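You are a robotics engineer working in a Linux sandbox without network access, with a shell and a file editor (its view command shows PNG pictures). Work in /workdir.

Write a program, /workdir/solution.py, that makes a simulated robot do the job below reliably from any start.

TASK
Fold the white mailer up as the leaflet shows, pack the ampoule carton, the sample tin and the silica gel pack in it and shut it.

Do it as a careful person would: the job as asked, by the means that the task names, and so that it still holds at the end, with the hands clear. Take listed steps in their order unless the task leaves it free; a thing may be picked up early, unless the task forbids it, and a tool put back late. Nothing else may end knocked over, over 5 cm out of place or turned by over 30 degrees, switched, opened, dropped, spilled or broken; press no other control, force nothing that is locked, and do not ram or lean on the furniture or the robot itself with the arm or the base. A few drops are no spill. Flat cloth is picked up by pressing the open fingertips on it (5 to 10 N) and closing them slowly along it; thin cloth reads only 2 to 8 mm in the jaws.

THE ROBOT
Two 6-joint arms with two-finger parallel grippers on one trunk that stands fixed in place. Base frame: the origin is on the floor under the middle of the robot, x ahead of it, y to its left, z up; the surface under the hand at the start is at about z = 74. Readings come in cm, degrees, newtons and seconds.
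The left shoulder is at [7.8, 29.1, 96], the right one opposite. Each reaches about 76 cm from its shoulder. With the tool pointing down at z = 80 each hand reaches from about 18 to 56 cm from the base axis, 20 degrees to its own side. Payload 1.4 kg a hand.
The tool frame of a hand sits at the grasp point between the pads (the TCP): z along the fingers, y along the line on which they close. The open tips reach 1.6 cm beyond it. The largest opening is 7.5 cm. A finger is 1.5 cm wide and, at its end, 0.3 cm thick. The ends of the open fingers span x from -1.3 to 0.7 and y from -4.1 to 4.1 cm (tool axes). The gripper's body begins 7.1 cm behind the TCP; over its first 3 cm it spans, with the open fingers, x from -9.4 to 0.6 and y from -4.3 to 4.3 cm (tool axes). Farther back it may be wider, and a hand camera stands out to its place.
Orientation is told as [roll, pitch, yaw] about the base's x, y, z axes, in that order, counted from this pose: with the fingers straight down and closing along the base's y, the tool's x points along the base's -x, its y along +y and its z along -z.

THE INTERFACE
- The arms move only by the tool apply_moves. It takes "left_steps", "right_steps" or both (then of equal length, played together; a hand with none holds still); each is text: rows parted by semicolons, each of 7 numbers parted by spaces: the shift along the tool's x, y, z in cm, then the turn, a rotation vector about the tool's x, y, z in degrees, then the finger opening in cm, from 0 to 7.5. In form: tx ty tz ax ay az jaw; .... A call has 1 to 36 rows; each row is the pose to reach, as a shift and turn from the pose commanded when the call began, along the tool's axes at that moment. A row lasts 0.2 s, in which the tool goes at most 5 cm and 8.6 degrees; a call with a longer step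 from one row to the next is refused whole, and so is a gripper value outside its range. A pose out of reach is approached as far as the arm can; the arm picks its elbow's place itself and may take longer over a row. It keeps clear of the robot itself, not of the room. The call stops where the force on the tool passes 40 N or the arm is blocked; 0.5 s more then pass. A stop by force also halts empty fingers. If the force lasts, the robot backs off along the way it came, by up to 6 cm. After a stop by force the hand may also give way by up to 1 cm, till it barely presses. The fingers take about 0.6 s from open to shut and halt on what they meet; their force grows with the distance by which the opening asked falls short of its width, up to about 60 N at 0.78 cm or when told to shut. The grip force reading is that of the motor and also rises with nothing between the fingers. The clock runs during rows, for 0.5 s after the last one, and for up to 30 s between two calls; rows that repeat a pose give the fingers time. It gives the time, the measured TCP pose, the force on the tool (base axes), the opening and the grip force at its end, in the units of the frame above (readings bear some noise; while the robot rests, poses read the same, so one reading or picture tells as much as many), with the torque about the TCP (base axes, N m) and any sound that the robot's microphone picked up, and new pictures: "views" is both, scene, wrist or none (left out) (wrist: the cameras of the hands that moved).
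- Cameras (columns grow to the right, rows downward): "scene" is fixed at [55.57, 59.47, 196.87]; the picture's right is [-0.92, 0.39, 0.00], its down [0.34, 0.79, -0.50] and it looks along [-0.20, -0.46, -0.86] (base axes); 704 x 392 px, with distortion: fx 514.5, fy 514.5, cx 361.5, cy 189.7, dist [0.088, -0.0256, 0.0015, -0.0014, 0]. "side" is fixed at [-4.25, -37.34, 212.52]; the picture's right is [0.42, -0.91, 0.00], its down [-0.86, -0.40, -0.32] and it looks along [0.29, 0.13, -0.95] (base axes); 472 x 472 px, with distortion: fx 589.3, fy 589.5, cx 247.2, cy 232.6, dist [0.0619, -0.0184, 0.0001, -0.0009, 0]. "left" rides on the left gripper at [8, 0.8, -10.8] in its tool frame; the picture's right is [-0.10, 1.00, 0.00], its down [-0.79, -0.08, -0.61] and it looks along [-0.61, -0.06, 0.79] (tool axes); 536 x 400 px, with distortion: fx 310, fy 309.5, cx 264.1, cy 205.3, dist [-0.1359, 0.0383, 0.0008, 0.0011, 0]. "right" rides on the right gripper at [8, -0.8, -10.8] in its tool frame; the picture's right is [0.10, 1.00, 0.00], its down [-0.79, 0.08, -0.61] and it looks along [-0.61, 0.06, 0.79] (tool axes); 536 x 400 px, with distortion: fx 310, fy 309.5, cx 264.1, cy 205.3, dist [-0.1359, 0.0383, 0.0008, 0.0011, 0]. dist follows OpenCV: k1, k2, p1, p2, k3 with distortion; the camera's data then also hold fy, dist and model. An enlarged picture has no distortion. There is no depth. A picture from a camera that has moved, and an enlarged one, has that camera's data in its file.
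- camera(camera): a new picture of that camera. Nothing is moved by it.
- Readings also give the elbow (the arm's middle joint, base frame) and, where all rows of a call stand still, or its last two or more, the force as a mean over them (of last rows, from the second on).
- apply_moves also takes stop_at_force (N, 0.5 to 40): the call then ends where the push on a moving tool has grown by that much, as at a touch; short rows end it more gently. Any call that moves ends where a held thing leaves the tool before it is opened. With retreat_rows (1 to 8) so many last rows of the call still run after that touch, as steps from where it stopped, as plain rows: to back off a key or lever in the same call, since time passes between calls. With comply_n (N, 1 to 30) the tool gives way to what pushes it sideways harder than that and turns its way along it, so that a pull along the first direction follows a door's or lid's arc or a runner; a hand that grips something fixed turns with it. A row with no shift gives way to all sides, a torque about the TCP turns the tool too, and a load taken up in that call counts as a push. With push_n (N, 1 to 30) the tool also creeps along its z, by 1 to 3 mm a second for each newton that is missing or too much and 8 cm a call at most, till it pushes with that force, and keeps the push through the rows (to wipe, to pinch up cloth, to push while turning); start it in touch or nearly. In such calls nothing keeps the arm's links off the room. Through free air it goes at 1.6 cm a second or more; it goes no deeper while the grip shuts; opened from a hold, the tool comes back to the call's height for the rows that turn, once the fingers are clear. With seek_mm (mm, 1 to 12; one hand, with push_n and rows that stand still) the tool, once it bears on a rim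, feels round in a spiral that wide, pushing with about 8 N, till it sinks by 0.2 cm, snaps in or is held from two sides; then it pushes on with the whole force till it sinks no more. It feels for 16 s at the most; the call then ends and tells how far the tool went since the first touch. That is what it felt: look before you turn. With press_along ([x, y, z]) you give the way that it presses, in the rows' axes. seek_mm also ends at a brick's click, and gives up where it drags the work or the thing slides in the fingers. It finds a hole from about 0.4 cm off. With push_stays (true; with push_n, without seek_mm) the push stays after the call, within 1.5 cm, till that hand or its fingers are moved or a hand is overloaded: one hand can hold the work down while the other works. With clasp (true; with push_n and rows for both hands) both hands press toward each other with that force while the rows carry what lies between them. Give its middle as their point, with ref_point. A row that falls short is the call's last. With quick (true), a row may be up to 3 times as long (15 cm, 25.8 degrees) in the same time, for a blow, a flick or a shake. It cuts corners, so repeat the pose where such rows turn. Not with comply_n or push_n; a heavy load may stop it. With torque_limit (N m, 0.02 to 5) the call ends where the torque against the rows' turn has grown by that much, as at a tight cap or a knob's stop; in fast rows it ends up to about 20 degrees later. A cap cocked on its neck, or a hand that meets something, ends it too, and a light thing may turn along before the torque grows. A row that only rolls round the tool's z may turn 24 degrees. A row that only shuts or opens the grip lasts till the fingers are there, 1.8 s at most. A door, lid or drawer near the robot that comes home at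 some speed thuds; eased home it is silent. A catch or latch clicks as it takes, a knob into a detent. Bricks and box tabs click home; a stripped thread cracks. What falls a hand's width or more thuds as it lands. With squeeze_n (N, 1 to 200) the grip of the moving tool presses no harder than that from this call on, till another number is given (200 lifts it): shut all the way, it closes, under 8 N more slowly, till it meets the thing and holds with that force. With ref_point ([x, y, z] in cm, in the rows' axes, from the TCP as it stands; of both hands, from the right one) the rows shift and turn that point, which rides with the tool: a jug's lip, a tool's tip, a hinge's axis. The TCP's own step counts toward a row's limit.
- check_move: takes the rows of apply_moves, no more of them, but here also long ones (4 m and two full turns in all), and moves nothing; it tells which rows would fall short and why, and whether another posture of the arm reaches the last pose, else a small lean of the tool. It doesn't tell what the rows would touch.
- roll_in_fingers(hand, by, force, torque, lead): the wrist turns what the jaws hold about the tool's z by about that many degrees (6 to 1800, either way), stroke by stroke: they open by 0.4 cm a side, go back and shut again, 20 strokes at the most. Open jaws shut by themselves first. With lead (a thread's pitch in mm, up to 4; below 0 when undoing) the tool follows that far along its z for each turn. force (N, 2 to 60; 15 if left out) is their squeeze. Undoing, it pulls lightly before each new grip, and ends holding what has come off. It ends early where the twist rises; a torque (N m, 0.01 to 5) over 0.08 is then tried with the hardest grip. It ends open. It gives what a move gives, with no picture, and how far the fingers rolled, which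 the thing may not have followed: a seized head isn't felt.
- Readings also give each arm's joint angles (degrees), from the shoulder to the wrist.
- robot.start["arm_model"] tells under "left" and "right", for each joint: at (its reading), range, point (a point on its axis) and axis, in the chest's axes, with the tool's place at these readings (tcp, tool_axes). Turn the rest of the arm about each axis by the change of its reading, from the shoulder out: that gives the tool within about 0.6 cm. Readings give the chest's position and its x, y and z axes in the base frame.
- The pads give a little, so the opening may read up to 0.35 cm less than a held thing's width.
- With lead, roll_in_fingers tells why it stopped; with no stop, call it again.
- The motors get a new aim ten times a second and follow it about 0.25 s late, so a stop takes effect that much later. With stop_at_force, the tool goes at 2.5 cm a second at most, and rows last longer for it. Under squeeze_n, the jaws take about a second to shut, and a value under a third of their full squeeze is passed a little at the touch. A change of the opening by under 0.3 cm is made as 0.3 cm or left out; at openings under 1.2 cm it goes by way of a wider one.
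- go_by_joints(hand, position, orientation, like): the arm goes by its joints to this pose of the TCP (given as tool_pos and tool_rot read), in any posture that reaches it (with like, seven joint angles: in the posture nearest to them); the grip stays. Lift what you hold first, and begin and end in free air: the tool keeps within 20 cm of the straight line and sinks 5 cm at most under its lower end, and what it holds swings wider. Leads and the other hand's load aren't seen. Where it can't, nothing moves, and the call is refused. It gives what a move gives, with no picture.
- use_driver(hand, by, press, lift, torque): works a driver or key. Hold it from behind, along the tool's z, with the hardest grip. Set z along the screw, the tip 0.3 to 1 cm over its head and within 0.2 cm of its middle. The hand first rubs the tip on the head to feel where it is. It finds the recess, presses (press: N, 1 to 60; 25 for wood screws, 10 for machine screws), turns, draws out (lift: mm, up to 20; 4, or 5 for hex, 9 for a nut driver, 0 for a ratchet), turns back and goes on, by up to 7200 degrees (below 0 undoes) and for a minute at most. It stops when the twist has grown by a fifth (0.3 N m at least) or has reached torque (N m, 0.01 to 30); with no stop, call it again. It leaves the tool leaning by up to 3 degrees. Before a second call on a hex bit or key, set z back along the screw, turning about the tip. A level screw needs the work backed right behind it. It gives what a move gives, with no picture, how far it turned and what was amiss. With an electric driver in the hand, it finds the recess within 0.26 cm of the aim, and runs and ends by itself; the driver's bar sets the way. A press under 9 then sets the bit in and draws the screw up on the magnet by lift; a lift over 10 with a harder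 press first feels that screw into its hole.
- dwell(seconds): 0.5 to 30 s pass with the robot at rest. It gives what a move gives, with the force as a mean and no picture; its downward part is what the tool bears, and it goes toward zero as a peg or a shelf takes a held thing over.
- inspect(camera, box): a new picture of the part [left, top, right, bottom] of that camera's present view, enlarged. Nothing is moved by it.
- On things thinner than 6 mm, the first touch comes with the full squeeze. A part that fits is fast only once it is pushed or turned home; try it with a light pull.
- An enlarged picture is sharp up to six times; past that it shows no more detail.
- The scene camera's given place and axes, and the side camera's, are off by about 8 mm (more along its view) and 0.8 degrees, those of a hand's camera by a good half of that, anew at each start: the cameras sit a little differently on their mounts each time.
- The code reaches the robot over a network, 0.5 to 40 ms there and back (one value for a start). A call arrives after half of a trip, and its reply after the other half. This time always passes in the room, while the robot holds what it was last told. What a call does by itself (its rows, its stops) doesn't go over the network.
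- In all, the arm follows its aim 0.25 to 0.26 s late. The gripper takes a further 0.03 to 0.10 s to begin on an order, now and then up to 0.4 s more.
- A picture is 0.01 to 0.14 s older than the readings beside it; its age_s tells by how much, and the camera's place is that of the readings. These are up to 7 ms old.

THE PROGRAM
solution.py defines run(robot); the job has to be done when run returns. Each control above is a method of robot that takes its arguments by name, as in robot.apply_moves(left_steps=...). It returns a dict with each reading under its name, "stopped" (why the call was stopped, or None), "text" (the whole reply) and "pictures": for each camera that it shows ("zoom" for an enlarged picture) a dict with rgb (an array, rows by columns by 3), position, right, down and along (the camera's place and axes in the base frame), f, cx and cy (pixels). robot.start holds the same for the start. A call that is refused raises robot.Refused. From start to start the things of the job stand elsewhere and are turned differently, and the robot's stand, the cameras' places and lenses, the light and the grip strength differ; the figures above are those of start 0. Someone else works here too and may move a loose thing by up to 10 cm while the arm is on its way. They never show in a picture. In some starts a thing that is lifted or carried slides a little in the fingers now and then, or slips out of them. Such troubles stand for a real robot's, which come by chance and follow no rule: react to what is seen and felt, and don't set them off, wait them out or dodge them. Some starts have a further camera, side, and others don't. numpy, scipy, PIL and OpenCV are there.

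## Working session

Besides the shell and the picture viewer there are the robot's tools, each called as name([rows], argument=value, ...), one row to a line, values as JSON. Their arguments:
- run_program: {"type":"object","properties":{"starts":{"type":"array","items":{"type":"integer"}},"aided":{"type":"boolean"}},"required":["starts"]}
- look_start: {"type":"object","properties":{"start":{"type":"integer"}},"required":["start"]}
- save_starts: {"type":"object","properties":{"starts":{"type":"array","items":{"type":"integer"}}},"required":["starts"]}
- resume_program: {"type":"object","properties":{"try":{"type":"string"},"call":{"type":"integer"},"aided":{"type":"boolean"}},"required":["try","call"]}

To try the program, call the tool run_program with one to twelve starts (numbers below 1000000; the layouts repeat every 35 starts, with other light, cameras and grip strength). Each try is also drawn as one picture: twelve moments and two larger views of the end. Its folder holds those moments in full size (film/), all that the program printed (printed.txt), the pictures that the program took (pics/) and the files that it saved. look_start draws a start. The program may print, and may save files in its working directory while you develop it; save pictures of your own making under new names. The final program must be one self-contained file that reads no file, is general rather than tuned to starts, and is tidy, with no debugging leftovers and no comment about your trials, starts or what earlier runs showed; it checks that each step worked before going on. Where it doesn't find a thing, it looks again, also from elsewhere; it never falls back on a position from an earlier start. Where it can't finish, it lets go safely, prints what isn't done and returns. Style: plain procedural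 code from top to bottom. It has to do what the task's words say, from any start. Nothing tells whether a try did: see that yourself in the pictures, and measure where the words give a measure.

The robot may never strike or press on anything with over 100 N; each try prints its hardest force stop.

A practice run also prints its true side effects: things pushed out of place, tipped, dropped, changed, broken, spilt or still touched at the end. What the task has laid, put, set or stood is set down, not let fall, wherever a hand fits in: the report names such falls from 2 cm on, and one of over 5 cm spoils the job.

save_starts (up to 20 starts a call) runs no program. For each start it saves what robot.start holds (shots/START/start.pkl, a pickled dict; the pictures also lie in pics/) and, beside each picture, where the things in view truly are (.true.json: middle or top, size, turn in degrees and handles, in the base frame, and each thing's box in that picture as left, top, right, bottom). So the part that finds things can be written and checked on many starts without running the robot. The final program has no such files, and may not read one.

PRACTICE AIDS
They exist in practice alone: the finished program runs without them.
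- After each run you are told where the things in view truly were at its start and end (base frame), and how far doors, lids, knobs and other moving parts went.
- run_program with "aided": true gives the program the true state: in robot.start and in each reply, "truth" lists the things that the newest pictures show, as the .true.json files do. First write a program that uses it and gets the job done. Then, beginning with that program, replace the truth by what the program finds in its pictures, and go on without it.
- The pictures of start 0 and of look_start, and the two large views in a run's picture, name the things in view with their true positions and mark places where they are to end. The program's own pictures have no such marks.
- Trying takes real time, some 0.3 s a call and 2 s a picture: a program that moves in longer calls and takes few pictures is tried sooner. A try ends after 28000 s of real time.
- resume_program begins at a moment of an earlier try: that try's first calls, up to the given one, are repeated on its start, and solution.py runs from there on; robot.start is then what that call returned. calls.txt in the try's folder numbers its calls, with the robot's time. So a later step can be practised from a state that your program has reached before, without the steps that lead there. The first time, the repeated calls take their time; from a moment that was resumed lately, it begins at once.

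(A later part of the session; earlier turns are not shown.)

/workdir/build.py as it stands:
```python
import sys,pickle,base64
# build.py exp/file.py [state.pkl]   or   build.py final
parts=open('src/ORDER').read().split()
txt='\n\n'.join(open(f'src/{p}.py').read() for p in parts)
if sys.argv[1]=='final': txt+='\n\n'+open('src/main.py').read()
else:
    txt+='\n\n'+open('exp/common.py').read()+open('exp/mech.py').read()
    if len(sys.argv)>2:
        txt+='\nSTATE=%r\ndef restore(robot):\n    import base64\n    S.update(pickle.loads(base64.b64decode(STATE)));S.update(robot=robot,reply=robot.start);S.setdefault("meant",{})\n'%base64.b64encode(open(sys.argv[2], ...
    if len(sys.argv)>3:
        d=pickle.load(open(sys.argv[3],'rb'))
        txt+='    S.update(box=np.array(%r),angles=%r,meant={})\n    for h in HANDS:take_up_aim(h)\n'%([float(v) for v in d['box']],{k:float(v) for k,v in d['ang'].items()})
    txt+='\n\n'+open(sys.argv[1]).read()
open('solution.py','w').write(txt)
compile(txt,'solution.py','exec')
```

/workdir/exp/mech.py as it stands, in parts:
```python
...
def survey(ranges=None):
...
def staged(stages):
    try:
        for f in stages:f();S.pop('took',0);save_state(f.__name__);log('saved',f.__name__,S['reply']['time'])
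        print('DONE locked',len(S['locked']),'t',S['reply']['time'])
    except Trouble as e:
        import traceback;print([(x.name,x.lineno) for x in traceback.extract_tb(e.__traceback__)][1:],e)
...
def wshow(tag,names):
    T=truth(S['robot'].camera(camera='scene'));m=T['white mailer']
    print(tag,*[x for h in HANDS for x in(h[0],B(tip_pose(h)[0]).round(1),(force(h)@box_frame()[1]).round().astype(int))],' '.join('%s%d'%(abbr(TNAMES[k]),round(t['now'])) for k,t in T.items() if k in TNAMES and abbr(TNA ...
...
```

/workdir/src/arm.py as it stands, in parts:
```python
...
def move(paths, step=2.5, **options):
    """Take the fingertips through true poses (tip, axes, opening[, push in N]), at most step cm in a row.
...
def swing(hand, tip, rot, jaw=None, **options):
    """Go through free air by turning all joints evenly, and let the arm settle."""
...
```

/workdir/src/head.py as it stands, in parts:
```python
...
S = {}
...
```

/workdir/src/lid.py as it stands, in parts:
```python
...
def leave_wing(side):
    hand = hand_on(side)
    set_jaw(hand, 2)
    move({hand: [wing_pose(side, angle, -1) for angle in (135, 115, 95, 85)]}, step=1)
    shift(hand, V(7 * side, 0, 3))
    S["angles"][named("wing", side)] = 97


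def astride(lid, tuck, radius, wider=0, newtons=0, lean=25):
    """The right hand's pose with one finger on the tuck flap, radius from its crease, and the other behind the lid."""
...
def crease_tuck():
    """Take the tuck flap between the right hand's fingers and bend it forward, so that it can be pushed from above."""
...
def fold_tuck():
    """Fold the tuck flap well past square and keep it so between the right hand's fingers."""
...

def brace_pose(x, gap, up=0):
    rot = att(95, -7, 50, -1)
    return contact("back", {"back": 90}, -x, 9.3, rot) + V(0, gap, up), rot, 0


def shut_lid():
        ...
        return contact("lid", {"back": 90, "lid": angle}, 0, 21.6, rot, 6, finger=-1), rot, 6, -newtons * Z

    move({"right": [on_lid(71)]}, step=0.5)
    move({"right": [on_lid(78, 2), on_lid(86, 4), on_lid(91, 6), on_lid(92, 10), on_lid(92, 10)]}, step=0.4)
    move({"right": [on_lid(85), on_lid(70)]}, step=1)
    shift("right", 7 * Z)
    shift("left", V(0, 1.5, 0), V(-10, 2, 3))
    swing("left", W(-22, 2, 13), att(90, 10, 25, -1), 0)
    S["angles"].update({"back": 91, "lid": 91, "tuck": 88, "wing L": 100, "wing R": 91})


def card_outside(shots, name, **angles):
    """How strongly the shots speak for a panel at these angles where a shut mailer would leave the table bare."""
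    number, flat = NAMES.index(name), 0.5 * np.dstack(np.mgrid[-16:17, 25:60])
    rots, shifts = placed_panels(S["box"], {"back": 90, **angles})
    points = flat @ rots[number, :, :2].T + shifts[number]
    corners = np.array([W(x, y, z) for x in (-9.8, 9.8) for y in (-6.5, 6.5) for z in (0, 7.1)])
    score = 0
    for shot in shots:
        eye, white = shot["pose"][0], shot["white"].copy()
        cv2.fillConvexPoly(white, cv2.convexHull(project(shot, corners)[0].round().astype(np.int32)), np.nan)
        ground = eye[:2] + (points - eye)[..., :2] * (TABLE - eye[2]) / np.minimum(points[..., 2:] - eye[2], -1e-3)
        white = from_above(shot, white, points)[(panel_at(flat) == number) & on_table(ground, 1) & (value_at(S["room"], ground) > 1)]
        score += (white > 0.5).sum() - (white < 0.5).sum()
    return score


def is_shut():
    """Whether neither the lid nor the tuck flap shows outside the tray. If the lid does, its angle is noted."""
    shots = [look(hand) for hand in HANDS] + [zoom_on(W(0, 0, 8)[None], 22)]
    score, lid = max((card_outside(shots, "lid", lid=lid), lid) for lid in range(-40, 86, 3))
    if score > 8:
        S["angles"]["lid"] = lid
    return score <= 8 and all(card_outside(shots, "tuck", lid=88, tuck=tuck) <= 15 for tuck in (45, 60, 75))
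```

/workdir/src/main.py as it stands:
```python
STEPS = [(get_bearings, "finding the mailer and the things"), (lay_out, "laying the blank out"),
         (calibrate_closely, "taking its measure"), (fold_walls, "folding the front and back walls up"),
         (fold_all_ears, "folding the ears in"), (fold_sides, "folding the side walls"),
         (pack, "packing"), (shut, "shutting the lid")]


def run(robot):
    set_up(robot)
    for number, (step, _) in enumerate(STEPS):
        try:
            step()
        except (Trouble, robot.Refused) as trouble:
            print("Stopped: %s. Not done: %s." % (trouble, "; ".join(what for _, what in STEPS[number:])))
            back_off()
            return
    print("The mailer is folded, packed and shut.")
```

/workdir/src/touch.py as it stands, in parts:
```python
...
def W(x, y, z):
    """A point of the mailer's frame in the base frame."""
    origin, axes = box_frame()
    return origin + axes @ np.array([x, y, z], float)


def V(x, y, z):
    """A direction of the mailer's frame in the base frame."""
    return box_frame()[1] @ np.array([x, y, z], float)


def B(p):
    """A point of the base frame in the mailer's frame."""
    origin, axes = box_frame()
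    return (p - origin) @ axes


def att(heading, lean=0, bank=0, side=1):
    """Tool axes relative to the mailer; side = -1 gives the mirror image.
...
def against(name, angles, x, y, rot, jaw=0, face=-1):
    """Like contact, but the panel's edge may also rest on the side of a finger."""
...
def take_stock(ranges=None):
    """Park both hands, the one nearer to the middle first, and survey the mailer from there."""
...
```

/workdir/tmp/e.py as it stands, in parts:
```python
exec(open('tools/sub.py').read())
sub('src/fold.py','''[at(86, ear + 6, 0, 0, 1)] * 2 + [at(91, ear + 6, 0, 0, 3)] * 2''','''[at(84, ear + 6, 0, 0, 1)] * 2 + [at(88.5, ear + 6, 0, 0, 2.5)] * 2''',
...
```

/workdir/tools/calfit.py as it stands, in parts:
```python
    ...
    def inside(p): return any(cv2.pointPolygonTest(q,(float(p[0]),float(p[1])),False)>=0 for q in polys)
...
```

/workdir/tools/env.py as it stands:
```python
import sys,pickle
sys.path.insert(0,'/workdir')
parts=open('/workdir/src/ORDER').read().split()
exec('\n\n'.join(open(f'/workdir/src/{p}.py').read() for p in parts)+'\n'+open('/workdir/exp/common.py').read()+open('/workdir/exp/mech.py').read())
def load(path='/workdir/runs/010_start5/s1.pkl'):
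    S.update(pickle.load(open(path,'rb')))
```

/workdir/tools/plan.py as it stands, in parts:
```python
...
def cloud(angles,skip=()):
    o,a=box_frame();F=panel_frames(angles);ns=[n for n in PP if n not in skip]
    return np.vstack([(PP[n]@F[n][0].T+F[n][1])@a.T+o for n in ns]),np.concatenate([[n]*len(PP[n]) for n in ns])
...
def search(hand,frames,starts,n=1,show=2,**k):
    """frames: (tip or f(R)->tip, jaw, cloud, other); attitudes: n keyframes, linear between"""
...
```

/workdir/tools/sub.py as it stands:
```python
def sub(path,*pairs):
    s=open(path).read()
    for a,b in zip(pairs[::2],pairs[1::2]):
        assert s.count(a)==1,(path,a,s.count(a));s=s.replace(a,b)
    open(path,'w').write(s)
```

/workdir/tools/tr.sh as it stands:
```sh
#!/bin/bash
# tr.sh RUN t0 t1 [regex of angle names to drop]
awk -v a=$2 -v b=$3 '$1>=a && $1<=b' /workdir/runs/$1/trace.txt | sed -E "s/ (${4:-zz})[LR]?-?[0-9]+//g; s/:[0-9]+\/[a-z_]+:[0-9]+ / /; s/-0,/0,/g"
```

```bash
cd /workdir && cat > tmp/nudge.py <<'EOF'
exec(open('/workdir/tools/plan.py').read())
S['box']=np.array([35,1,-92.])
A={'back':90,'front':89,'lid':0,'tuck':106,'wing R':91,'wing L':103}
for c in 'LR':A.update({'wall '+c:90,'top '+c:82,'inner '+c:97,'front ear '+c:90,'back ear '+c:90})
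other=astride(0,106,4.2);print(B(other[0]),other[2]);other=other[:3]
def frames(y):
    out=[]
    for a,r in((115,6.8),(113,4.8),(103,4.8),(90,4.8),(78,4.8)):
        ang={**A,'wing L':min(a,103)}
        out.append((lambda R,a=a,r=r:against('wing L',{**A,'wing L':a},-(8.21+min(r,4.8)),y,R,face=1)+V(0,-(r-4.8),0),0,cloud(ang,skip=('base','wing L') if a<104 else ('base',)),other))
    return out
for y in (18.5,):
    search('left',frames(y),[(180,40,0),(150,40,20),(120,40,30),(90,50,30),(60,30,45),(0,-40,20),(200,50,20),(30,-30,50)],show=8)
EOF
time python3 tmp/nudge.py
```

```text
[ 1.    3.89 17.29] 4.271778234452967
-0.42 [[-12.0, -5.0, 61.0]] 0.6(shelf) 0.8(g1:tuck) 1.3(g1:tuck) 1.6(g1:tuck) 1.6(shelf)
0.57 [[41.0, 51.0, 54.0]] 2.0(shelf) -0.5(g1:tuck) 0.3(f1:tuck) 1.1(f1:tuck) 1.1(ik)
0.60 [[-33.0, -45.0, 40.0]] 0.2(shelf) -0.5(g1:tuck) 0.4(body:tuck) 0.6(body:tuck) 0.7(body:tuck)
1.29 [[62.0, 66.0, 40.0]] 1.7(shelf) -1.3(g1:tuck) -0.2(f1:tuck) 0.4(g1:tuck) 1.0(ik)
1.46 [[69.0, 66.0, 39.0]] 1.3(shelf) -1.4(g1:tuck) -0.4(f1:tuck) 0.3(g1:tuck) 1.5(g1:tuck)
1.93 [[122.0, 77.0, -5.0]] -1.1(ik) -1.9(g-1:tuck) -1.0(f-1:tuck) -0.3(g-1:tuck) 0.0(cam:front)
2.80 [[188.0, -79.0, 82.0]] -2.4(g1:wing L) -2.6(g1:wing L) -1.7(ik) -1.8(ik) -4.1(ik)
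2.81 [[125.0, 80.0, 36.0]] -2.3(shelf) -2.5(g-1:tuck) -2.2(g-1:tuck) -1.9(g-1:tuck) -1.9(g-1:tuck)
real	1m3.688s
user	1m3.589s
sys	0m0.112s
```

```bash
cd /workdir && cat > exp/n1.py <<'EOF'
def ease_wing():
    rot = att(192, -5, -61, -1)

    def at(angle, short=0):
        return against("wing L", {"back": 90, "wing L": angle}, -13, 18.5, rot, face=1) - V(0, short, 0), rot, 0

    swing("left", at(118, 3)[0] + V(-9, 0, 0), rot, 0)
    S["angles"].update({"wing L": 103, "tuck": 106})
    survey()
    move({"left": [at(118, 3), at(118)]}, step=1)
    for a in (100,90,82,76,70):
        move({"left": [at(a)]*2}, step=0.5)
        wshow(a,('WL','t','l','B'))
        move({"left": [at(110)]*2}, step=0.5)
        wshow(' back',('WL','t','l','B'))
def job():
    S['jaw']={'left':0,'right':5.7}
    swing("right", W(13, 6, 22.5), att(180, 40), 5)
    crease_tuck()
    fold_tuck()
    survey({"tuck": (20, 121, 135)})
    move({"right": [astride(0, 110, 4.2)] * 2}, step=0.6)
    wshow('V',('WL','t','l','B'))
    leave_wing(-1)
    wshow('left',('WL','t','l','B'))
    ease_wing()
def run(robot):
    restore(robot);S['jaw']={'left':0,'right':5.7}
    staged([job])
EOF
python3 - <<'EOF'
exec(open('/workdir/tools/env.py').read())
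S['box']=np.array([35,1,-92.])
print(np.abs(att(192,-5,-61,-1)-att(-12,-5,61)).max())
EOF
python3 build.py exp/n1.py runs/125_start1019/pack.pkl runs/125_start1019/snap52.pkl
```

```text
0.0
```

resume_program(try="runs/125_start1019", call=520, aided=true)

```text
start 1019: the program ran to its end; ended at 822 s after 44 calls; force stops 0; side effects: sp box lid is still touched; sp box flap is still touched; picture: runs/126_start1019/film.png
truly, at the start (base frame, cm): white mailer middle [31.0, 14.0, 74.1], turned -98.0 degrees; ampoule carton middle [34.2, 42.7, 74.8], turned -104.0 degrees; white mailer inside top [31.3, 13.9, 74.3], turned -98.0 degrees; sample tin middle [55.2, 39.4, 74.8], turned 9.0 degrees; silica gel pack middle [44.2, -21.0, 74.8], turned 21.0 degrees; white mailer right outer wall middle [29.1, 1.5, 74.1], turned to -0.0 degrees (shut 90.0, open 0.0); white mailer right wall top middle [28.6, -2.1, 74.1], turned to 0.0 degrees (shut 90.0, open 0.0); white mailer right inner wall middle [28.0, -5.5, 74.1], turned to 0.0 degrees (shut 90.0, open 0.0); white mailer right front ear middle [20.3, 3.8, 74.1], turned to -0.0 degrees (shut 90.0, open 0.0); white mailer right back ear middle [38.2, 1.1, 74.1], turned to 0.0 degrees (shut 90.0, open 0.0); white mailer left wall top middle [33.3, 30.0, 74.1], turned to 0.0 degrees (shut 90.0, open 0.0); white mailer left outer wall middle [32.8, 26.4, 74.1], turned to -0.0 degrees (shut 90.0, open 0.0); white mailer left inner wall middle [33.9, 33.5, 74.1], turned to 0.0 degrees (shut 90.0, open 0.0); white mailer left front ear middle [23.7, 26.8, 74.1], turned to -0.0 degrees (shut 90.0, open 0.0); white mailer left back ear middle [41.6, 24.1, 74.1], turned to 0.0 degrees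 (shut 90.0, open 0.0); white mailer front wall middle [21.9, 15.3, 74.1], turned to 0.0 degrees (shut 90.0, open 0.0)
truly, at the end (base frame, cm): white mailer middle [34.4, 3.4, 74.1], turned -92.0 degrees; ampoule carton middle [34.4, 2.5, 75.1], turned 179.0 degrees; white mailer inside top [34.8, 3.4, 74.3], turned -92.0 degrees; sample tin middle [34.4, 7.0, 75.1], turned -102.0 degrees; silica gel pack middle [34.5, -1.6, 75.1], turned 178.0 degrees; white mailer tuck flap middle [37.3, 3.3, 91.0], turned to 111.8 degrees (shut 90.0, open 0.0); white mailer left lid wing middle [38.0, 11.8, 86.4], turned to 83.9 degrees (shut 90.0, open 0.0); white mailer lid middle [40.1, 3.2, 86.4], turned to 0.8 degrees (shut 90.0, open 0.0); white mailer left wall top middle [34.7, 12.4, 80.7], turned to 81.1 degrees (shut 90.0, open 0.0); white mailer right lid wing middle [37.5, -4.8, 86.4], turned to 91.3 degrees (shut 90.0, open 0.0); white mailer left inner wall middle [34.7, 12.0, 77.6], turned to 98.2 degrees (shut 90.0, open 0.0); white mailer left outer wall middle [34.7, 12.8, 77.4], turned to 89.6 degrees (shut 90.0, open 0.0); white mailer left back ear middle [37.9, 12.3, 77.2], turned to 89.5 degrees (shut 90.0, open 0.0); white mailer left front ear middle [31.4, 12.5, 77.3], turned to 89.5 degrees (shut 90.0, open 0.0); white mailer back wall middle [40.3, 3.2, 77.4], turned to 90.5 degrees (shut 90.0, open 0.0); white mailer front wall middle [28.5, 3.6, 77.4], turned to 89.9 degrees (shut 90.0, open 0.0)
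truly, parts that move: white mailer right outer wall turns from 90 (shut) to 0 (open) degrees: -0 at the start, -0 to 90.4 on the way, 89.6 at the end; white mailer right wall top turns from 90 (shut) to 0 (open) degrees: 0 at the start, -0.1 to 98.9 on the way, 80.8 at the end; white mailer right inner wall turns from 90 (shut) to 0 (open) degrees: 0 at the start, 0 to 106.6 on the way, 98.5 at the end; white mailer right front ear turns from 90 (shut) to 0 (open) degrees: -0 at the start, -76.6 to 155.6 on the way, 89.5 at the end; white mailer right back ear turns from 90 (shut) to 0 (open) degrees: 0 at the start, -78.7 to 148.8 on the way, 89.5 at the end; white mailer left wall top turns from 90 (shut) to 0 (open) degrees: 0 at the start, -0.2 to 98.8 on the way, 81.1 at the end; white mailer left outer wall turns from 90 (shut) to 0 (open) degrees: -0 at the start, -0.6 to 90.4 on the way, 89.6 at the end; white mailer left inner wall turns from 90 (shut) to 0 (open) degrees: 0 at the start, -0.2 to 104.7 on the way, 98.2 at the end
V l [-5.3  5.9 11.2] [1 0 0] r [ 1.1  3.9 16.8] [0 3 1] WL172 t114 l0 B90 [34.4, 3.4] -92.0 
left l [-15.8   5.   14.6] [ 1 -2 -1] r [ 1.1  3.9 16.8] [0 1 1] t113 l0 WL104 B90 [34.4, 3.4] -92.0 
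100 l [-6.5  1.4 12.7] [ 2  0 -1] r [ 1.1  3.8 16.8] [0 1 0] t113 WL97 l0 B90 [34.4, 3.4] -92.0 
 back l [-5.4  2.  12.9] [-1 -1 -1] r [ 1.1  3.8 16.8] [-1  2  0] t112 WL97 l1 B90 [34.4, 3.4] -92.0 
90 l [-7.3  1.1 12.7] [-1  0  0] r [ 1.1  3.8 16.8] [0 0 1] t112 WL88 l1 [34.4, 3.4] -92.0 
 back l [-5.2  1.9 12.8] [-1  0  1] r [ 1.1  3.8 16.8] [0 1 0] t112 WL88 l1 B90 [34.4, 3.4] -92.0 
82 l [-8.1  1.1 12.7] [ 2  0 -1] r [ 1.1  3.8 16.8] [-1  1  1] t112 WL80 l1 [34.4, 3.4] -92.0 
 back l [-5.3  1.9 12.7] [-2 -1  0] r [ 1.1  3.8 16.8] [-1  2 -1] t112 WL84 l1 B90 [34.4, 3.4] -92.0 
76 l [-8.7  1.  12.7] [ 1  1 -1] r [ 1.1  3.8 16.8] [-1  0 -1] t112 WL74 l1 [34.4, 3.4] -92.0 
 back l [-5.2  1.9 12.8] [-1  0  1] r [ 1.1  3.8 16.8] [-1  0  1] t112 WL84 l1 B90 [34.4, 3.4] -92.0 
70 l [-9.1  1.1 12.6] [2 1 0] r [ 1.1  3.8 16.8] [-1  0  0] t112 WL69 l1 [34.4, 3.4] -92.0 
 back l [-5.2  1.9 12.8] [-1  0  0] r [ 1.1  3.8 16.8] [ 0 -1  0] t112 WL84 l1 B90 [34.4, 3.4] -92.0 
DONE locked 10 t 821.7
```

```bash
cd /workdir && python3 - <<'EOF'
exec(open('tools/sub.py').read())
sub('src/lid.py',
'''def brace_pose(x, gap, up=0):''',
'''def square_wing():
    """The left wing has been held flat for long and leans inward. Push it back square from inside."""
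    rot = att(192, -5, -61, -1)

    def at(angle, way=(0, 0, 0)):
        return against("wing L", {"back": 90, "wing L": angle}, -13, 18.5, rot, face=1) + V(*way), rot, 0

    swing("left", *at(118, (-9, -3, 0)))
    move({"left": [at(118, (0, -3, 0)), at(118)]}, step=1)
    move({"left": [at(SQ)] * 2}, step=0.5)
    move({"left": [at(110), at(110, (0, -3, 0)), at(110, (-9, -3, 0))]}, step=1)
    S["angles"]["wing L"] = 90


def brace_pose(x, gap, up=0):''',
'''    leave_wing(-1)
    swing("left", W(-20, 6, 12), att(50, -20, 25, -1), 0)
    swing("left", *brace_pose(13, 2, 2))
    S["angles"]["wing L"] = 135
    survey()
''','''    move({"right": [astride(0, 107, 4.2)] * 2}, step=0.6)
    leave_wing(-1)
    square_wing()
    move({"right": [astride(0, 126, 4.2)] * 2}, step=0.6)
    swing("left", W(-20, 6, 12), att(50, -20, 25, -1), 0)
    swing("left", *brace_pose(13, 2, 2))
    survey()
''',
'"wing L": 100, "wing R": 91','"wing L": 90, "wing R": 91')
EOF
python3 - <<'EOF'
s=open('/workdir/src/lid.py').read()
body=s[s.index('    swing("right", W(13, 6, 22.5)'):s.index('def card_outside')]
open('/workdir/exp/n2.py','w').write('SQ=72\ndef job():\n'+body+'''    take_stock({"lid": (-40, S["angles"]["lid"], 95)});print('shut',is_shut())
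def run(robot):
    restore(robot);S['jaw']={'left':0,'right':5.7}
    staged([job])
''')
EOF
python3 build.py exp/n2.py runs/125_start1019/pack.pkl runs/125_start1019/snap52.pkl
```

```text
(no output)
```

resume_program(try="runs/125_start1019", call=520, aided=true)

```text
start 1019: the program ran to its end; ended at 829 s after 33 calls; force stops 0; side effects: sp box back is still touched; sp box lid is still touched; sp box flap is still touched; picture: runs/127_start1019/film.png
truly, at the start (base frame, cm): white mailer middle [31.0, 14.0, 74.1], turned -98.0 degrees; ampoule carton middle [34.2, 42.7, 74.8], turned -104.0 degrees; white mailer inside top [31.3, 13.9, 74.3], turned -98.0 degrees; sample tin middle [55.2, 39.4, 74.8], turned 9.0 degrees; silica gel pack middle [44.2, -21.0, 74.8], turned 21.0 degrees; white mailer right outer wall middle [29.1, 1.5, 74.1], turned to -0.0 degrees (shut 90.0, open 0.0); white mailer right wall top middle [28.6, -2.1, 74.1], turned to 0.0 degrees (shut 90.0, open 0.0); white mailer right inner wall middle [28.0, -5.5, 74.1], turned to 0.0 degrees (shut 90.0, open 0.0); white mailer right front ear middle [20.3, 3.8, 74.1], turned to -0.0 degrees (shut 90.0, open 0.0); white mailer right back ear middle [38.2, 1.1, 74.1], turned to 0.0 degrees (shut 90.0, open 0.0); white mailer left wall top middle [33.3, 30.0, 74.1], turned to 0.0 degrees (shut 90.0, open 0.0); white mailer left outer wall middle [32.8, 26.4, 74.1], turned to -0.0 degrees (shut 90.0, open 0.0); white mailer left inner wall middle [33.9, 33.5, 74.1], turned to 0.0 degrees (shut 90.0, open 0.0); white mailer left front ear middle [23.7, 26.8, 74.1], turned to -0.0 degrees (shut 90.0, open 0.0); white mailer left back ear middle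 [41.6, 24.1, 74.1], turned to 0.0 degrees (shut 90.0, open 0.0); white mailer front wall middle [21.9, 15.3, 74.1], turned to 0.0 degrees (shut 90.0, open 0.0)
truly, at the end (base frame, cm): white mailer middle [37.5, 5.9, 74.1], turned -110.0 degrees; ampoule carton middle [37.2, 5.2, 75.1], turned 159.0 degrees; white mailer inside top [37.9, 5.8, 74.3], turned -110.0 degrees; sample tin middle [38.4, 9.6, 75.1], turned -121.0 degrees; silica gel pack middle [35.9, 1.1, 75.1], turned 159.0 degrees; white mailer tuck flap middle [37.0, 6.1, 87.7], turned to 137.3 degrees (shut 90.0, open 0.0); white mailer back wall middle [43.0, 3.9, 77.4], turned to 91.2 degrees (shut 90.0, open 0.0); white mailer lid middle [40.2, 4.9, 85.6], turned to 28.9 degrees (shut 90.0, open 0.0); white mailer right lid wing middle [35.4, -2.0, 84.5], turned to 91.0 degrees (shut 90.0, open 0.0); white mailer left inner wall middle [40.5, 14.0, 77.5], turned to 97.3 degrees (shut 90.0, open 0.0); white mailer left wall top middle [40.7, 14.4, 80.7], turned to 82.0 degrees (shut 90.0, open 0.0); white mailer left outer wall middle [40.8, 14.7, 77.4], turned to 89.6 degrees (shut 90.0, open 0.0); white mailer left lid wing middle [41.1, 13.5, 84.5], turned to 86.9 degrees (shut 90.0, open 0.0); white mailer right wall top middle [34.4, -2.5, 80.7], turned to 81.2 degrees (shut 90.0, open 0.0); white mailer left front ear middle [37.6, 15.5, 77.3], turned to 89.5 degrees (shut 90.0, open 0.0); white mailer front wall middle [32.0, 8.0, 77.4], turned to 89.9 degrees (shut 90.0, open 0.0)
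truly, parts that move: white mailer right outer wall turns from 90 (shut) to 0 (open) degrees: -0 at the start, -0 to 89.6 on the way, 89.6 at the end; white mailer right wall top turns from 90 (shut) to 0 (open) degrees: 0 at the start, 0 to 81.2 on the way, 81.2 at the end; white mailer right inner wall turns from 90 (shut) to 0 (open) degrees: 0 at the start, 0 to 98.5 on the way, 98.1 at the end; white mailer right front ear turns from 90 (shut) to 0 (open) degrees: -0 at the start, -0 to -0 on the way, -0 at the end; white mailer right back ear turns from 90 (shut) to 0 (open) degrees: 0 at the start, 0 to 89.5 on the way, 89.5 at the end; white mailer left wall top turns from 90 (shut) to 0 (open) degrees: 0 at the start, 0 to 82 on the way, 82 at the end; white mailer left outer wall turns from 90 (shut) to 0 (open) degrees: -0 at the start, -0 to 89.6 on the way, 89.6 at the end; white mailer left inner wall turns from 90 (shut) to 0 (open) degrees: 0 at the start, 0 to 98.2 on the way, 97.3 at the end
49 job/run t818 [  39.3    4.5 -117.6] 219/453  t127(true 105) l-1(true 18) 
[('job', 2400), ('move', 2355), ('move', 326), ('send', 2368), ('send', 2328), ('send', 283)] right hand out of reach, approached as far as the arm can: row 16 (row 16: the arm would meet the other arm; short by 0.7 cm and 4.0 degrees)
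```

```bash
cd /workdir && tools/tr.sh 127_start1019 780 830 'NOMATCH' | cut -c1-210 | sed -E -e 's/ (F|be[LR]|fe[LR]|I[LR]|O[LR]|T[LR])[0-9]+//g'; cat runs/127_start1019/detail.txt | cut -c1-150
```

```text
780 fold_tuck L(-5.4,5.9,11.2|0,-1,0|0.6,49) R(1.0,5.4,22.7|1,0,2|0.0,40) d -0.0,0.1,0.0  B90 WL172 WR91 t38 
784 fold_tuck L(-5.4,5.8,11.2|1,1,0|0.6,48) R(1.3,4.1,16.6|2,-4,0|5.8,1) d 0.1,0.0,0.0  B90 WL172 WR91 t110 
785 fold_tuck L(-5.4,5.8,11.2|-1,0,0|0.6,49) R(1.0,4.1,16.2|1,0,4|3.7,0) d 0.1,0.0,0.0  B90 WL172 WR91 t122 
787 job L(-5.3,5.9,11.2|-1,0,0|0.6,49) R(1.0,3.8,17.1|2,-1,1|4.3,0) d 0.2,0.1,-0.1  B90 WL172 WR91 t108 
788 set_jaw L(-5.3,5.8,11.1|-1,-2,1|2.0,0) R(1.0,3.8,17.1|2,0,0|4.3,0) d 0.1,0.2,-0.6  B90 WL159 WR91 t108 
790 leave_wing L(-8.9,5.0,11.5|0,-1,1|5.6,0) R(1.0,3.8,17.1|1,0,1|4.3,0) d 0.1,0.2,-0.6  B90 WL104 WR91 t107 
792 shift L(-15.8,5.1,14.7|1,-1,1|5.6,0) R(1.0,3.8,17.1|2,0,2|4.3,0) d 0.1,0.2,-0.6  B90 WL104 WR91 t107 
799 swing L(-13.5,-0.6,12.6|1,2,-1|0.0,36) R(1.0,3.8,17.1|1,0,1|4.3,1) d 0.1,0.2,-0.6  B90 WL104 WR91 t107 
802 square_wing L(-4.9,2.3,12.7|-1,-1,2|0.0,36) R(1.0,3.8,17.2|0,0,1|4.3,0) d 0.1,0.2,-0.6  B90 WL104 WR91 t106 
805 square_wing L(-8.9,1.1,12.7|1,0,-1|0.0,36) R(1.0,3.8,17.2|1,-1,2|4.3,0) d 0.1,0.2,-0.6  B90 WL72 WR91 t106 
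808 square_wing L(-14.4,-1.3,12.7|2,0,-1|0.0,36) R(1.0,3.8,17.2|1,0,0|4.3,1) d 0.1,0.2,-0.6  B90 WL84 WR91 t106 
810 job L(-14.4,-1.3,12.7|2,0,-2|0.0,35) R(1.1,3.8,16.1|-1,0,4|3.8,0) d 0.1,0.2,-0.6  B90 WL84 l4 WR91 t120 
816 swing L(-20.2,6.0,12.0|0,0,1|0.0,35) R(0.5,4.5,16.3|-1,0,3|3.8,1) d -2.1,4.4,-25.9  B90 WL84 l18 WR91 t106 
818 swing L(-13.1,8.8,5.4|0,-3,1|0.0,36) R(0.5,4.4,16.2|-1,0,2|3.8,2) d -2.0,4.4,-25.5  B90 WL84 l18 WR91 t105 
822 job L(-3.0,7.2,3.3|0,1,-0|0.0,36) R(2.3,1.1,16.2|0,0,2|3.8,1) d 0.0,0.2,0.4  B90 WL84 l19 WR91 t104 
824 job L(-3.0,6.9,3.8|0,2,2|0.0,36) R(2.6,0.9,16.1|0,-1,4|3.8,1) d 0.5,-0.6,6.5  B91 WL84 l16 WR91 t107 
829 job L(-3.0,6.6,3.7|1,-1,0|0.0,36) R(1.1,-0.7,13.0|-2,0,1|3.4,1) d 0.1,-1.1,7.3  B91 WL87 l29 WR91 t137 TROUBLE right hand out of reach, approached as far as the arm can: row 16
48 job/run t785 [ 35.    2.6 -91.7] 218/248 t121  [0.12 0.07 0.35] {'WL': 172, 't': 122, 'WR': 91, 'TL': 81, 'beL': 90, 'IL': 98, 'OL': 90, 'B': 90, '
49 job/run t818 [  39.3    4.5 -117.6] 219/453  t127(true 105) l-1(true 18)  [0.07 0.09 0.38] {'t': 105, 'TL': 82, 'OL': 90, 'IL': 98, 'feL': 90, 'l':
TROUBLE t 829.1 [('send', 2368), ('move', 326), ('move', 2355), ('job', 2400)] [] {'left': (array([-3. ,  6.6,  3.7]), array([-1.8, -0.4,  0.3])), 'ri
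```

```bash
cd /workdir && cat src/lid.py && cat src/steps.py src/main.py
```

```text
# ---------------------------------------------------------------- shutting the lid
def tray_grip(jaw=0, up=0):
    return W(4, -5.9, 4.3 + up), att(180, 42), jaw


def hold_tray(goal):
    """Take the tray by its front wall with the right hand, bring it to goal and hold it down there."""
    drag(goal, tray_grip)
    press("right", 10)
    survey()


def stand_lid():
    """Push the lid from behind until it stays nearly upright."""
    rot, first = att(0, -50, 0, -1), S["angles"]["lid"]

    def at(angle):
        return against("lid", {"back": 89, "lid": angle}, -6, 18.5, rot), rot, 0

    swing("left", W(-22, 2, 14), att(40, -10, 10, -1), 0)
    swing("left", at(min(first - 10, -22))[0] + V(-12, 0, 3), rot, 0)
    if first < -17:
        move({"left": [(at(first - 10)[0] + V(-6, 0, 0), rot, 0), at(first - 10)]}, step=1.5)
        move({"left": [at(angle) for angle in np.linspace(first, 22, 6)]}, step=0.8)
        move({"left": [at(0), at(-22)]}, step=1)
        shift("left", V(-10, 0, 0))
        S["angles"]["lid"] = -7
    survey()


def wing_pose(side, angle, lid, gap=0):
    """The hand's pose while it folds a wing: one finger pushes the wing, the other waits behind the lid."""
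    name, rot = named("wing", side), att(3, -55, 0, side)
    angles = {"back": 90, "lid": lid, name: angle}
    radius, y = np.interp(angle, [60, 130], [4.2, 3.5]), 17.2
    jaw = max(0, radius * np.sin(np.radians(angle)) + np.interp(angle, [0, 60, 100, 125], [0, 1.8, 1.8, 0.7]))
    if angle <= 90:
        p = against(name, angles, (8.21 + radius) * side, y, rot) + rot[:, 1] * side * jaw / 2
    else:
        p = contact(name, angles, (8.21 + radius) * side, y, rot, jaw, finger=-side)
    return p + gap * side * rot[:, 1], rot, jaw


def clamp(hand):
    """Shut the jaws hard. On card that yields they may settle for a light grip; they are then told again."""
    for jaw in (0, 0.35, 1.5, 0.35):
        width = set_jaw(hand, jaw)
        if width < 0.45 or S["reply"][hand + "_finger_force"] > 30:
            break
    return width


def fold_wing(side, lid):
    """Fold a wing flat against the lid and squeeze both between the fingers."""
    hand, wing = hand_on(side), named("wing", side)
    for _ in range(3):
        p, rot, _ = wing_pose(side, 0, lid - 6, 1.2)
        swing(hand, p + V(6 * side, 0, 2), rot, 0)
        move({hand: [(p, rot, 0)]}, step=1.5)
        move({hand: [wing_pose(side, angle, lid) for angle in np.linspace(0, 90, 7)]}, step=0.8)
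        move({hand: [wing_pose(side, angle, lid) for angle in (105, 120, 135, 150, 162)]}, step=0.6)
        if clamp(hand) > 0.45:
            S["angles"].update({wing: 172, "lid": lid})
            return
        set_jaw(hand, 3)
        shift(hand, V(10 * side, 0, 3))
        survey({wing: (0, S["angles"][wing], 120)})
    raise Trouble("the %s wing did not fold" % hand)


def leave_wing(side):
    hand = hand_on(side)
    set_jaw(hand, 2)
    move({hand: [wing_pose(side, angle, -1) for angle in (135, 115, 95, 85)]}, step=1)
    shift(hand, V(7 * side, 0, 3))
    S["angles"][named("wing", side)] = 97


def astride(lid, tuck, radius, wider=0, newtons=0, lean=25):
    """The right hand's pose with one finger on the tuck flap, radius from its crease, and the other behind the lid."""
    angles, tilt = {"back": 90, "lid": lid, "tuck": tuck}, np.interp(lid, [12, 55], [0, 38])
    across, face = turn(X, tilt) @ Y, panel_frames(angles)["lid"][0][:, 2]
    rot = turn(V(1, 0, 0), tilt) @ att(180, lean)
    finger = B(contact("tuck", angles, 1, 23.84 + radius, rot, 1, finger=1)) - across / 2
    to_crease = on_panel("lid", angles, 0, 23.84, -CARD / 2) - finger
    jaw = max(0, max(to_crease @ across, to_crease @ face / (across @ face)) + wider)
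    return W(*(finger + across * jaw / 2)), rot, jaw, newtons * normal("tuck", angles)


def crease_tuck():
    """Take the tuck flap between the right hand's fingers and bend it forward, so that it can be pushed from above."""
    def at(angle, jaw=0, up=0, newtons=0):
        rot = turn(V(1, 0, 0), angle) @ att(180, 40)
        return W(*on_panel("tuck", {"back": 90, "tuck": angle}, 1, 25.5)) - up * rot[:, 2], rot, jaw, V(0, newtons, 0)

    first = S["angles"]["tuck"]
    move({"right": [at(first, 5, 7), at(first, 5)]}, step=1.5)
    move({"right": [at(first)] * 3})
    if not 0.1 < S["reply"]["right_width"] < 0.7:
        raise Trouble("the right hand did not get hold of the tuck flap")
    move({"right": [at(angle, 0, 0, 5) for angle in np.linspace(first, 78, 7)[1:]] + [at(78, 0, 0, 5)]}, step=0.6)
    move({"right": [at(55), at(35), at(35, 3.5), at(35, 3.5, 7)]}, step=1.2)


def fold_tuck():
    """Fold the tuck flap well past square and keep it so between the right hand's fingers."""
    def at(tuck, newtons, wider=0):
        return astride(0.9 * newtons * np.cos(np.radians(tuck)), tuck, 4.4, wider, newtons, np.interp(tuck, [30, 110], [45, 25]))

    p, rot = at(20, 0)[:2]
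    move({"right": [(p + V(4, 0, 4), rot, 0), (p, rot, 0)]}, step=1.5)
    knots = ((33, 0), (48, 6), (60, 7), (75, 7, 1), (90, 7, 1.5), (102, 7, 1.5), (112, 6, 1.2))
    move({"right": [at(*knot) for knot in knots]}, step=0.6)
    move({"right": [astride(0, tuck, 4.2) for tuck in (118, 126, 126)]}, step=0.6)


def square_wing():
    """The left wing has been held flat for long and leans inward. Push it back square from inside."""
    rot = att(192, -5, -61, -1)

    def at(angle, way=(0, 0, 0)):
        return against("wing L", {"back": 90, "wing L": angle}, -13, 18.5, rot, face=1) + V(*way), rot, 0

    swing("left", *at(118, (-9, -3, 0)))
    move({"left": [at(118, (0, -3, 0)), at(118)]}, step=1)
    move({"left": [at(SQ)] * 2}, step=0.5)
    move({"left": [at(110), at(110, (0, -3, 0)), at(110, (-9, -3, 0))]}, step=1)
    S["angles"]["wing L"] = 90


def brace_pose(x, gap, up=0):
    rot = att(95, -7, 50, -1)
    return contact("back", {"back": 90}, -x, 9.3, rot) + V(0, gap, up), rot, 0


def shut_lid():
    """Fold both wings and the tuck flap, lead them into the tray and press the lid down."""
    hold_tray(np.array([max(35, S["edges"][0, 0] + 7), np.clip(S["box"][1], -1, 3), -92]))
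    stand_lid()
    fold_wing(-1, np.clip(S["angles"]["lid"] + 3, -12, 6))
    move({"left": [(*wing_pose(-1, 162, -1)[:2], S["jaw"]["left"])] * 2}, step=0.5)
    unpinch("right")
    move({"right": [(W(20, -4, 13), *meant_pose("right")[1:3])]})
    S["angles"]["lid"] = -2
    survey()
    fold_wing(1, -2)
    leave_wing(1)
    survey({"wing R": (40, 91, 115)})
    swing("right", W(13, 6, 22.5), att(180, 40), 5)
    if S["angles"]["tuck"] < 28:
        crease_tuck()
    fold_tuck()
    survey({"tuck": (20, 121, 135)})
    if S["angles"]["tuck"] < 100:
        raise Trouble("the tuck flap did not fold")
    move({"right": [astride(0, 107, 4.2)] * 2}, step=0.6)
    leave_wing(-1)
    square_wing()
    move({"right": [astride(0, 126, 4.2)] * 2}, step=0.6)
    swing("left", W(-20, 6, 12), att(50, -20, 25, -1), 0)
    swing("left", *brace_pose(13, 2, 2))
    survey()
    move({"left": [brace_pose(8, 1.5), brace_pose(3, 1.2)]}, step=1.5)
    move({"left": [brace_pose(3, -0.2)]}, step=0.4)
    knots = ((10, 126, 4.2), (22, 126, 4), (35, 126, 3.8), (48, 126, 3.6), (55, 126, 3.5), (62, 126, 3.4),
             (69, 126, 3.2), (71, 110, 2.8), (71, 100, 2.6))
    move({"right": [astride(*knot) for knot in knots]}, step=0.6)
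    rot = turn(V(1, 0, 0), 25) @ att(180, 25)

    def on_lid(angle, newtons=0):
        return contact("lid", {"back": 90, "lid": angle}, 0, 21.6, rot, 6, finger=-1), rot, 6, -newtons * Z

    move({"right": [on_lid(71)]}, step=0.5)
    move({"right": [on_lid(78, 2), on_lid(86, 4), on_lid(91, 6), on_lid(92, 10), on_lid(92, 10)]}, step=0.4)
    move({"right": [on_lid(85), on_lid(70)]}, step=1)
    shift("right", 7 * Z)
    shift("left", V(0, 1.5, 0), V(-10, 2, 3))
    swing("left", W(-22, 2, 13), att(90, 10, 25, -1), 0)
    S["angles"].update({"back": 91, "lid": 91, "tuck": 88, "wing L": 90, "wing R": 91})


def card_outside(shots, name, **angles):
    """How strongly the shots speak for a panel at these angles where a shut mailer would leave the table bare."""
    number, flat = NAMES.index(name), 0.5 * np.dstack(np.mgrid[-16:17, 25:60])
    rots, shifts = placed_panels(S["box"], {"back": 90, **angles})
    points = flat @ rots[number, :, :2].T + shifts[number]
    corners = np.array([W(x, y, z) for x in (-9.8, 9.8) for y in (-6.5, 6.5) for z in (0, 7.1)])
    score = 0
    for shot in shots:
        eye, white = shot["pose"][0], shot["white"].copy()
        cv2.fillConvexPoly(white, cv2.convexHull(project(shot, corners)[0].round().astype(np.int32)), np.nan)
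        ground = eye[:2] + (points - eye)[..., :2] * (TABLE - eye[2]) / np.minimum(points[..., 2:] - eye[2], -1e-3)
        white = from_above(shot, white, points)[(panel_at(flat) == number) & on_table(ground, 1) & (value_at(S["room"], ground) > 1)]
        score += (white > 0.5).sum() - (white < 0.5).sum()
    return score


def is_shut():
    """Whether neither the lid nor the tuck flap shows outside the tray. If the lid does, its angle is noted."""
    shots = [look(hand) for hand in HANDS] + [zoom_on(W(0, 0, 8)[None], 22)]
    score, lid = max((card_outside(shots, "lid", lid=lid), lid) for lid in range(-40, 86, 3))
    if score > 8:
        S["angles"]["lid"] = lid
    return score <= 8 and all(card_outside(shots, "tuck", lid=88, tuck=tuck) <= 15 for tuck in (45, 60, 75))
# ---------------------------------------------------------------- the job
def until(done, step, ranges, what, tries=4):
    """Do a step, again if need be, until the pictures show it done.

    ranges holds (least, meant, most) for the angle of each crease that the step may bend."""
    for _ in range(tries):
        if done(S["angles"]):
            return
        before = dict(S["angles"])
        try:
            step()
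            take_stock(ranges)
        except Trouble as trouble:
            print("%s: %s" % (what, trouble))
            back_off()
            take_stock({name: (low, before[name], high) for name, (low, _, high) in ranges.items()})
    if not done(S["angles"]):
        raise Trouble(what + " did not succeed")


def fold_walls():
    until(lambda a: a["wing L"] > 18, lift_wing, {"wing L": (0, 28, 60)}, "lifting the lid wing")
    until(lambda a: a["front"] > 11, crease_front, {"front": (0, 16, 40)}, "creasing the front wall")
    until(lambda a: a["back"] > 76, fold_back,
          {"back": (0, 87, 100), "lid": (-50, -33, 10), "back ear L": (-60, -33, 0), "back ear R": (-60, -42, 0)},
          "folding the back wall")
    until(lambda a: a["front"] > 84, fold_front,
          {"front": (0, 86, 100), "front ear L": (-60, -33, 0), "front ear R": (-60, -33, 0)}, "folding the front wall")


def fold_all_ears():
    for side in (-1, 1):
        ears = [named("front ear", side), named("back ear", side)]
        until(lambda a: min(a[ear] for ear in ears) > 62, lambda: fold_ears(side),
              {"front": (62, 79, 92), "back": (62, 77, 92), **dict.fromkeys(ears, (-60, 79, 100))},
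              "folding the %s ears in" % hand_on(side))
    until(lambda a: min(a["front"], a["back"]) > 77, straighten_walls, {"front": (62, 85, 92), "back": (62, 83, 92)},
          "standing the walls upright")


def fold_sides():
    for side in (1, -1):
        wall, top, inner = (named(panel, side) for panel in ("wall", "top", "inner"))
        until(lambda a: wall in S["locked"] or (a[wall] > 80 and a[top] + a[inner] > 150), lambda: fold_side(side),
              {wall: (0, 90, 92), inner: (0, 98, 100)}, "folding the %s side" % hand_on(side))
    for side in (1, -1):
        until(lambda a: named("wall", side) in S["locked"], lambda: seat_again(side), {},
              "seating the %s side in its slots" % hand_on(side), tries=2)


def shut():
    for _ in range(3):
        try:
            if S["angles"]["lid"] < 25:
                shut_lid()
            take_stock({"lid": (-40, S["angles"]["lid"], 95)})
            if is_shut():
                return
        except Trouble as trouble:
            print("shutting the lid: %s" % trouble)
            back_off()
        take_stock({"lid": (-40, S["angles"]["lid"], 95),
                    **{name: (0, min(S["angles"][name], 100), 140) for name in ("tuck", "wing L", "wing R")}})
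    raise Trouble("the lid does not stay shut")
STEPS = [(get_bearings, "finding the mailer and the things"), (lay_out, "laying the blank out"),
         (calibrate_closely, "taking its measure"), (fold_walls, "folding the front and back walls up"),
         (fold_all_ears, "folding the ears in"), (fold_sides, "folding the side walls"),
         (pack, "packing"), (shut, "shutting the lid")]


def run(robot):
    set_up(robot)
    for number, (step, _) in enumerate(STEPS):
        try:
            step()
        except (Trouble, robot.Refused) as trouble:
            print("Stopped: %s. Not done: %s." % (trouble, "; ".join(what for _, what in STEPS[number:])))
            back_off()
            return
    print("The mailer is folded, packed and shut.")
```

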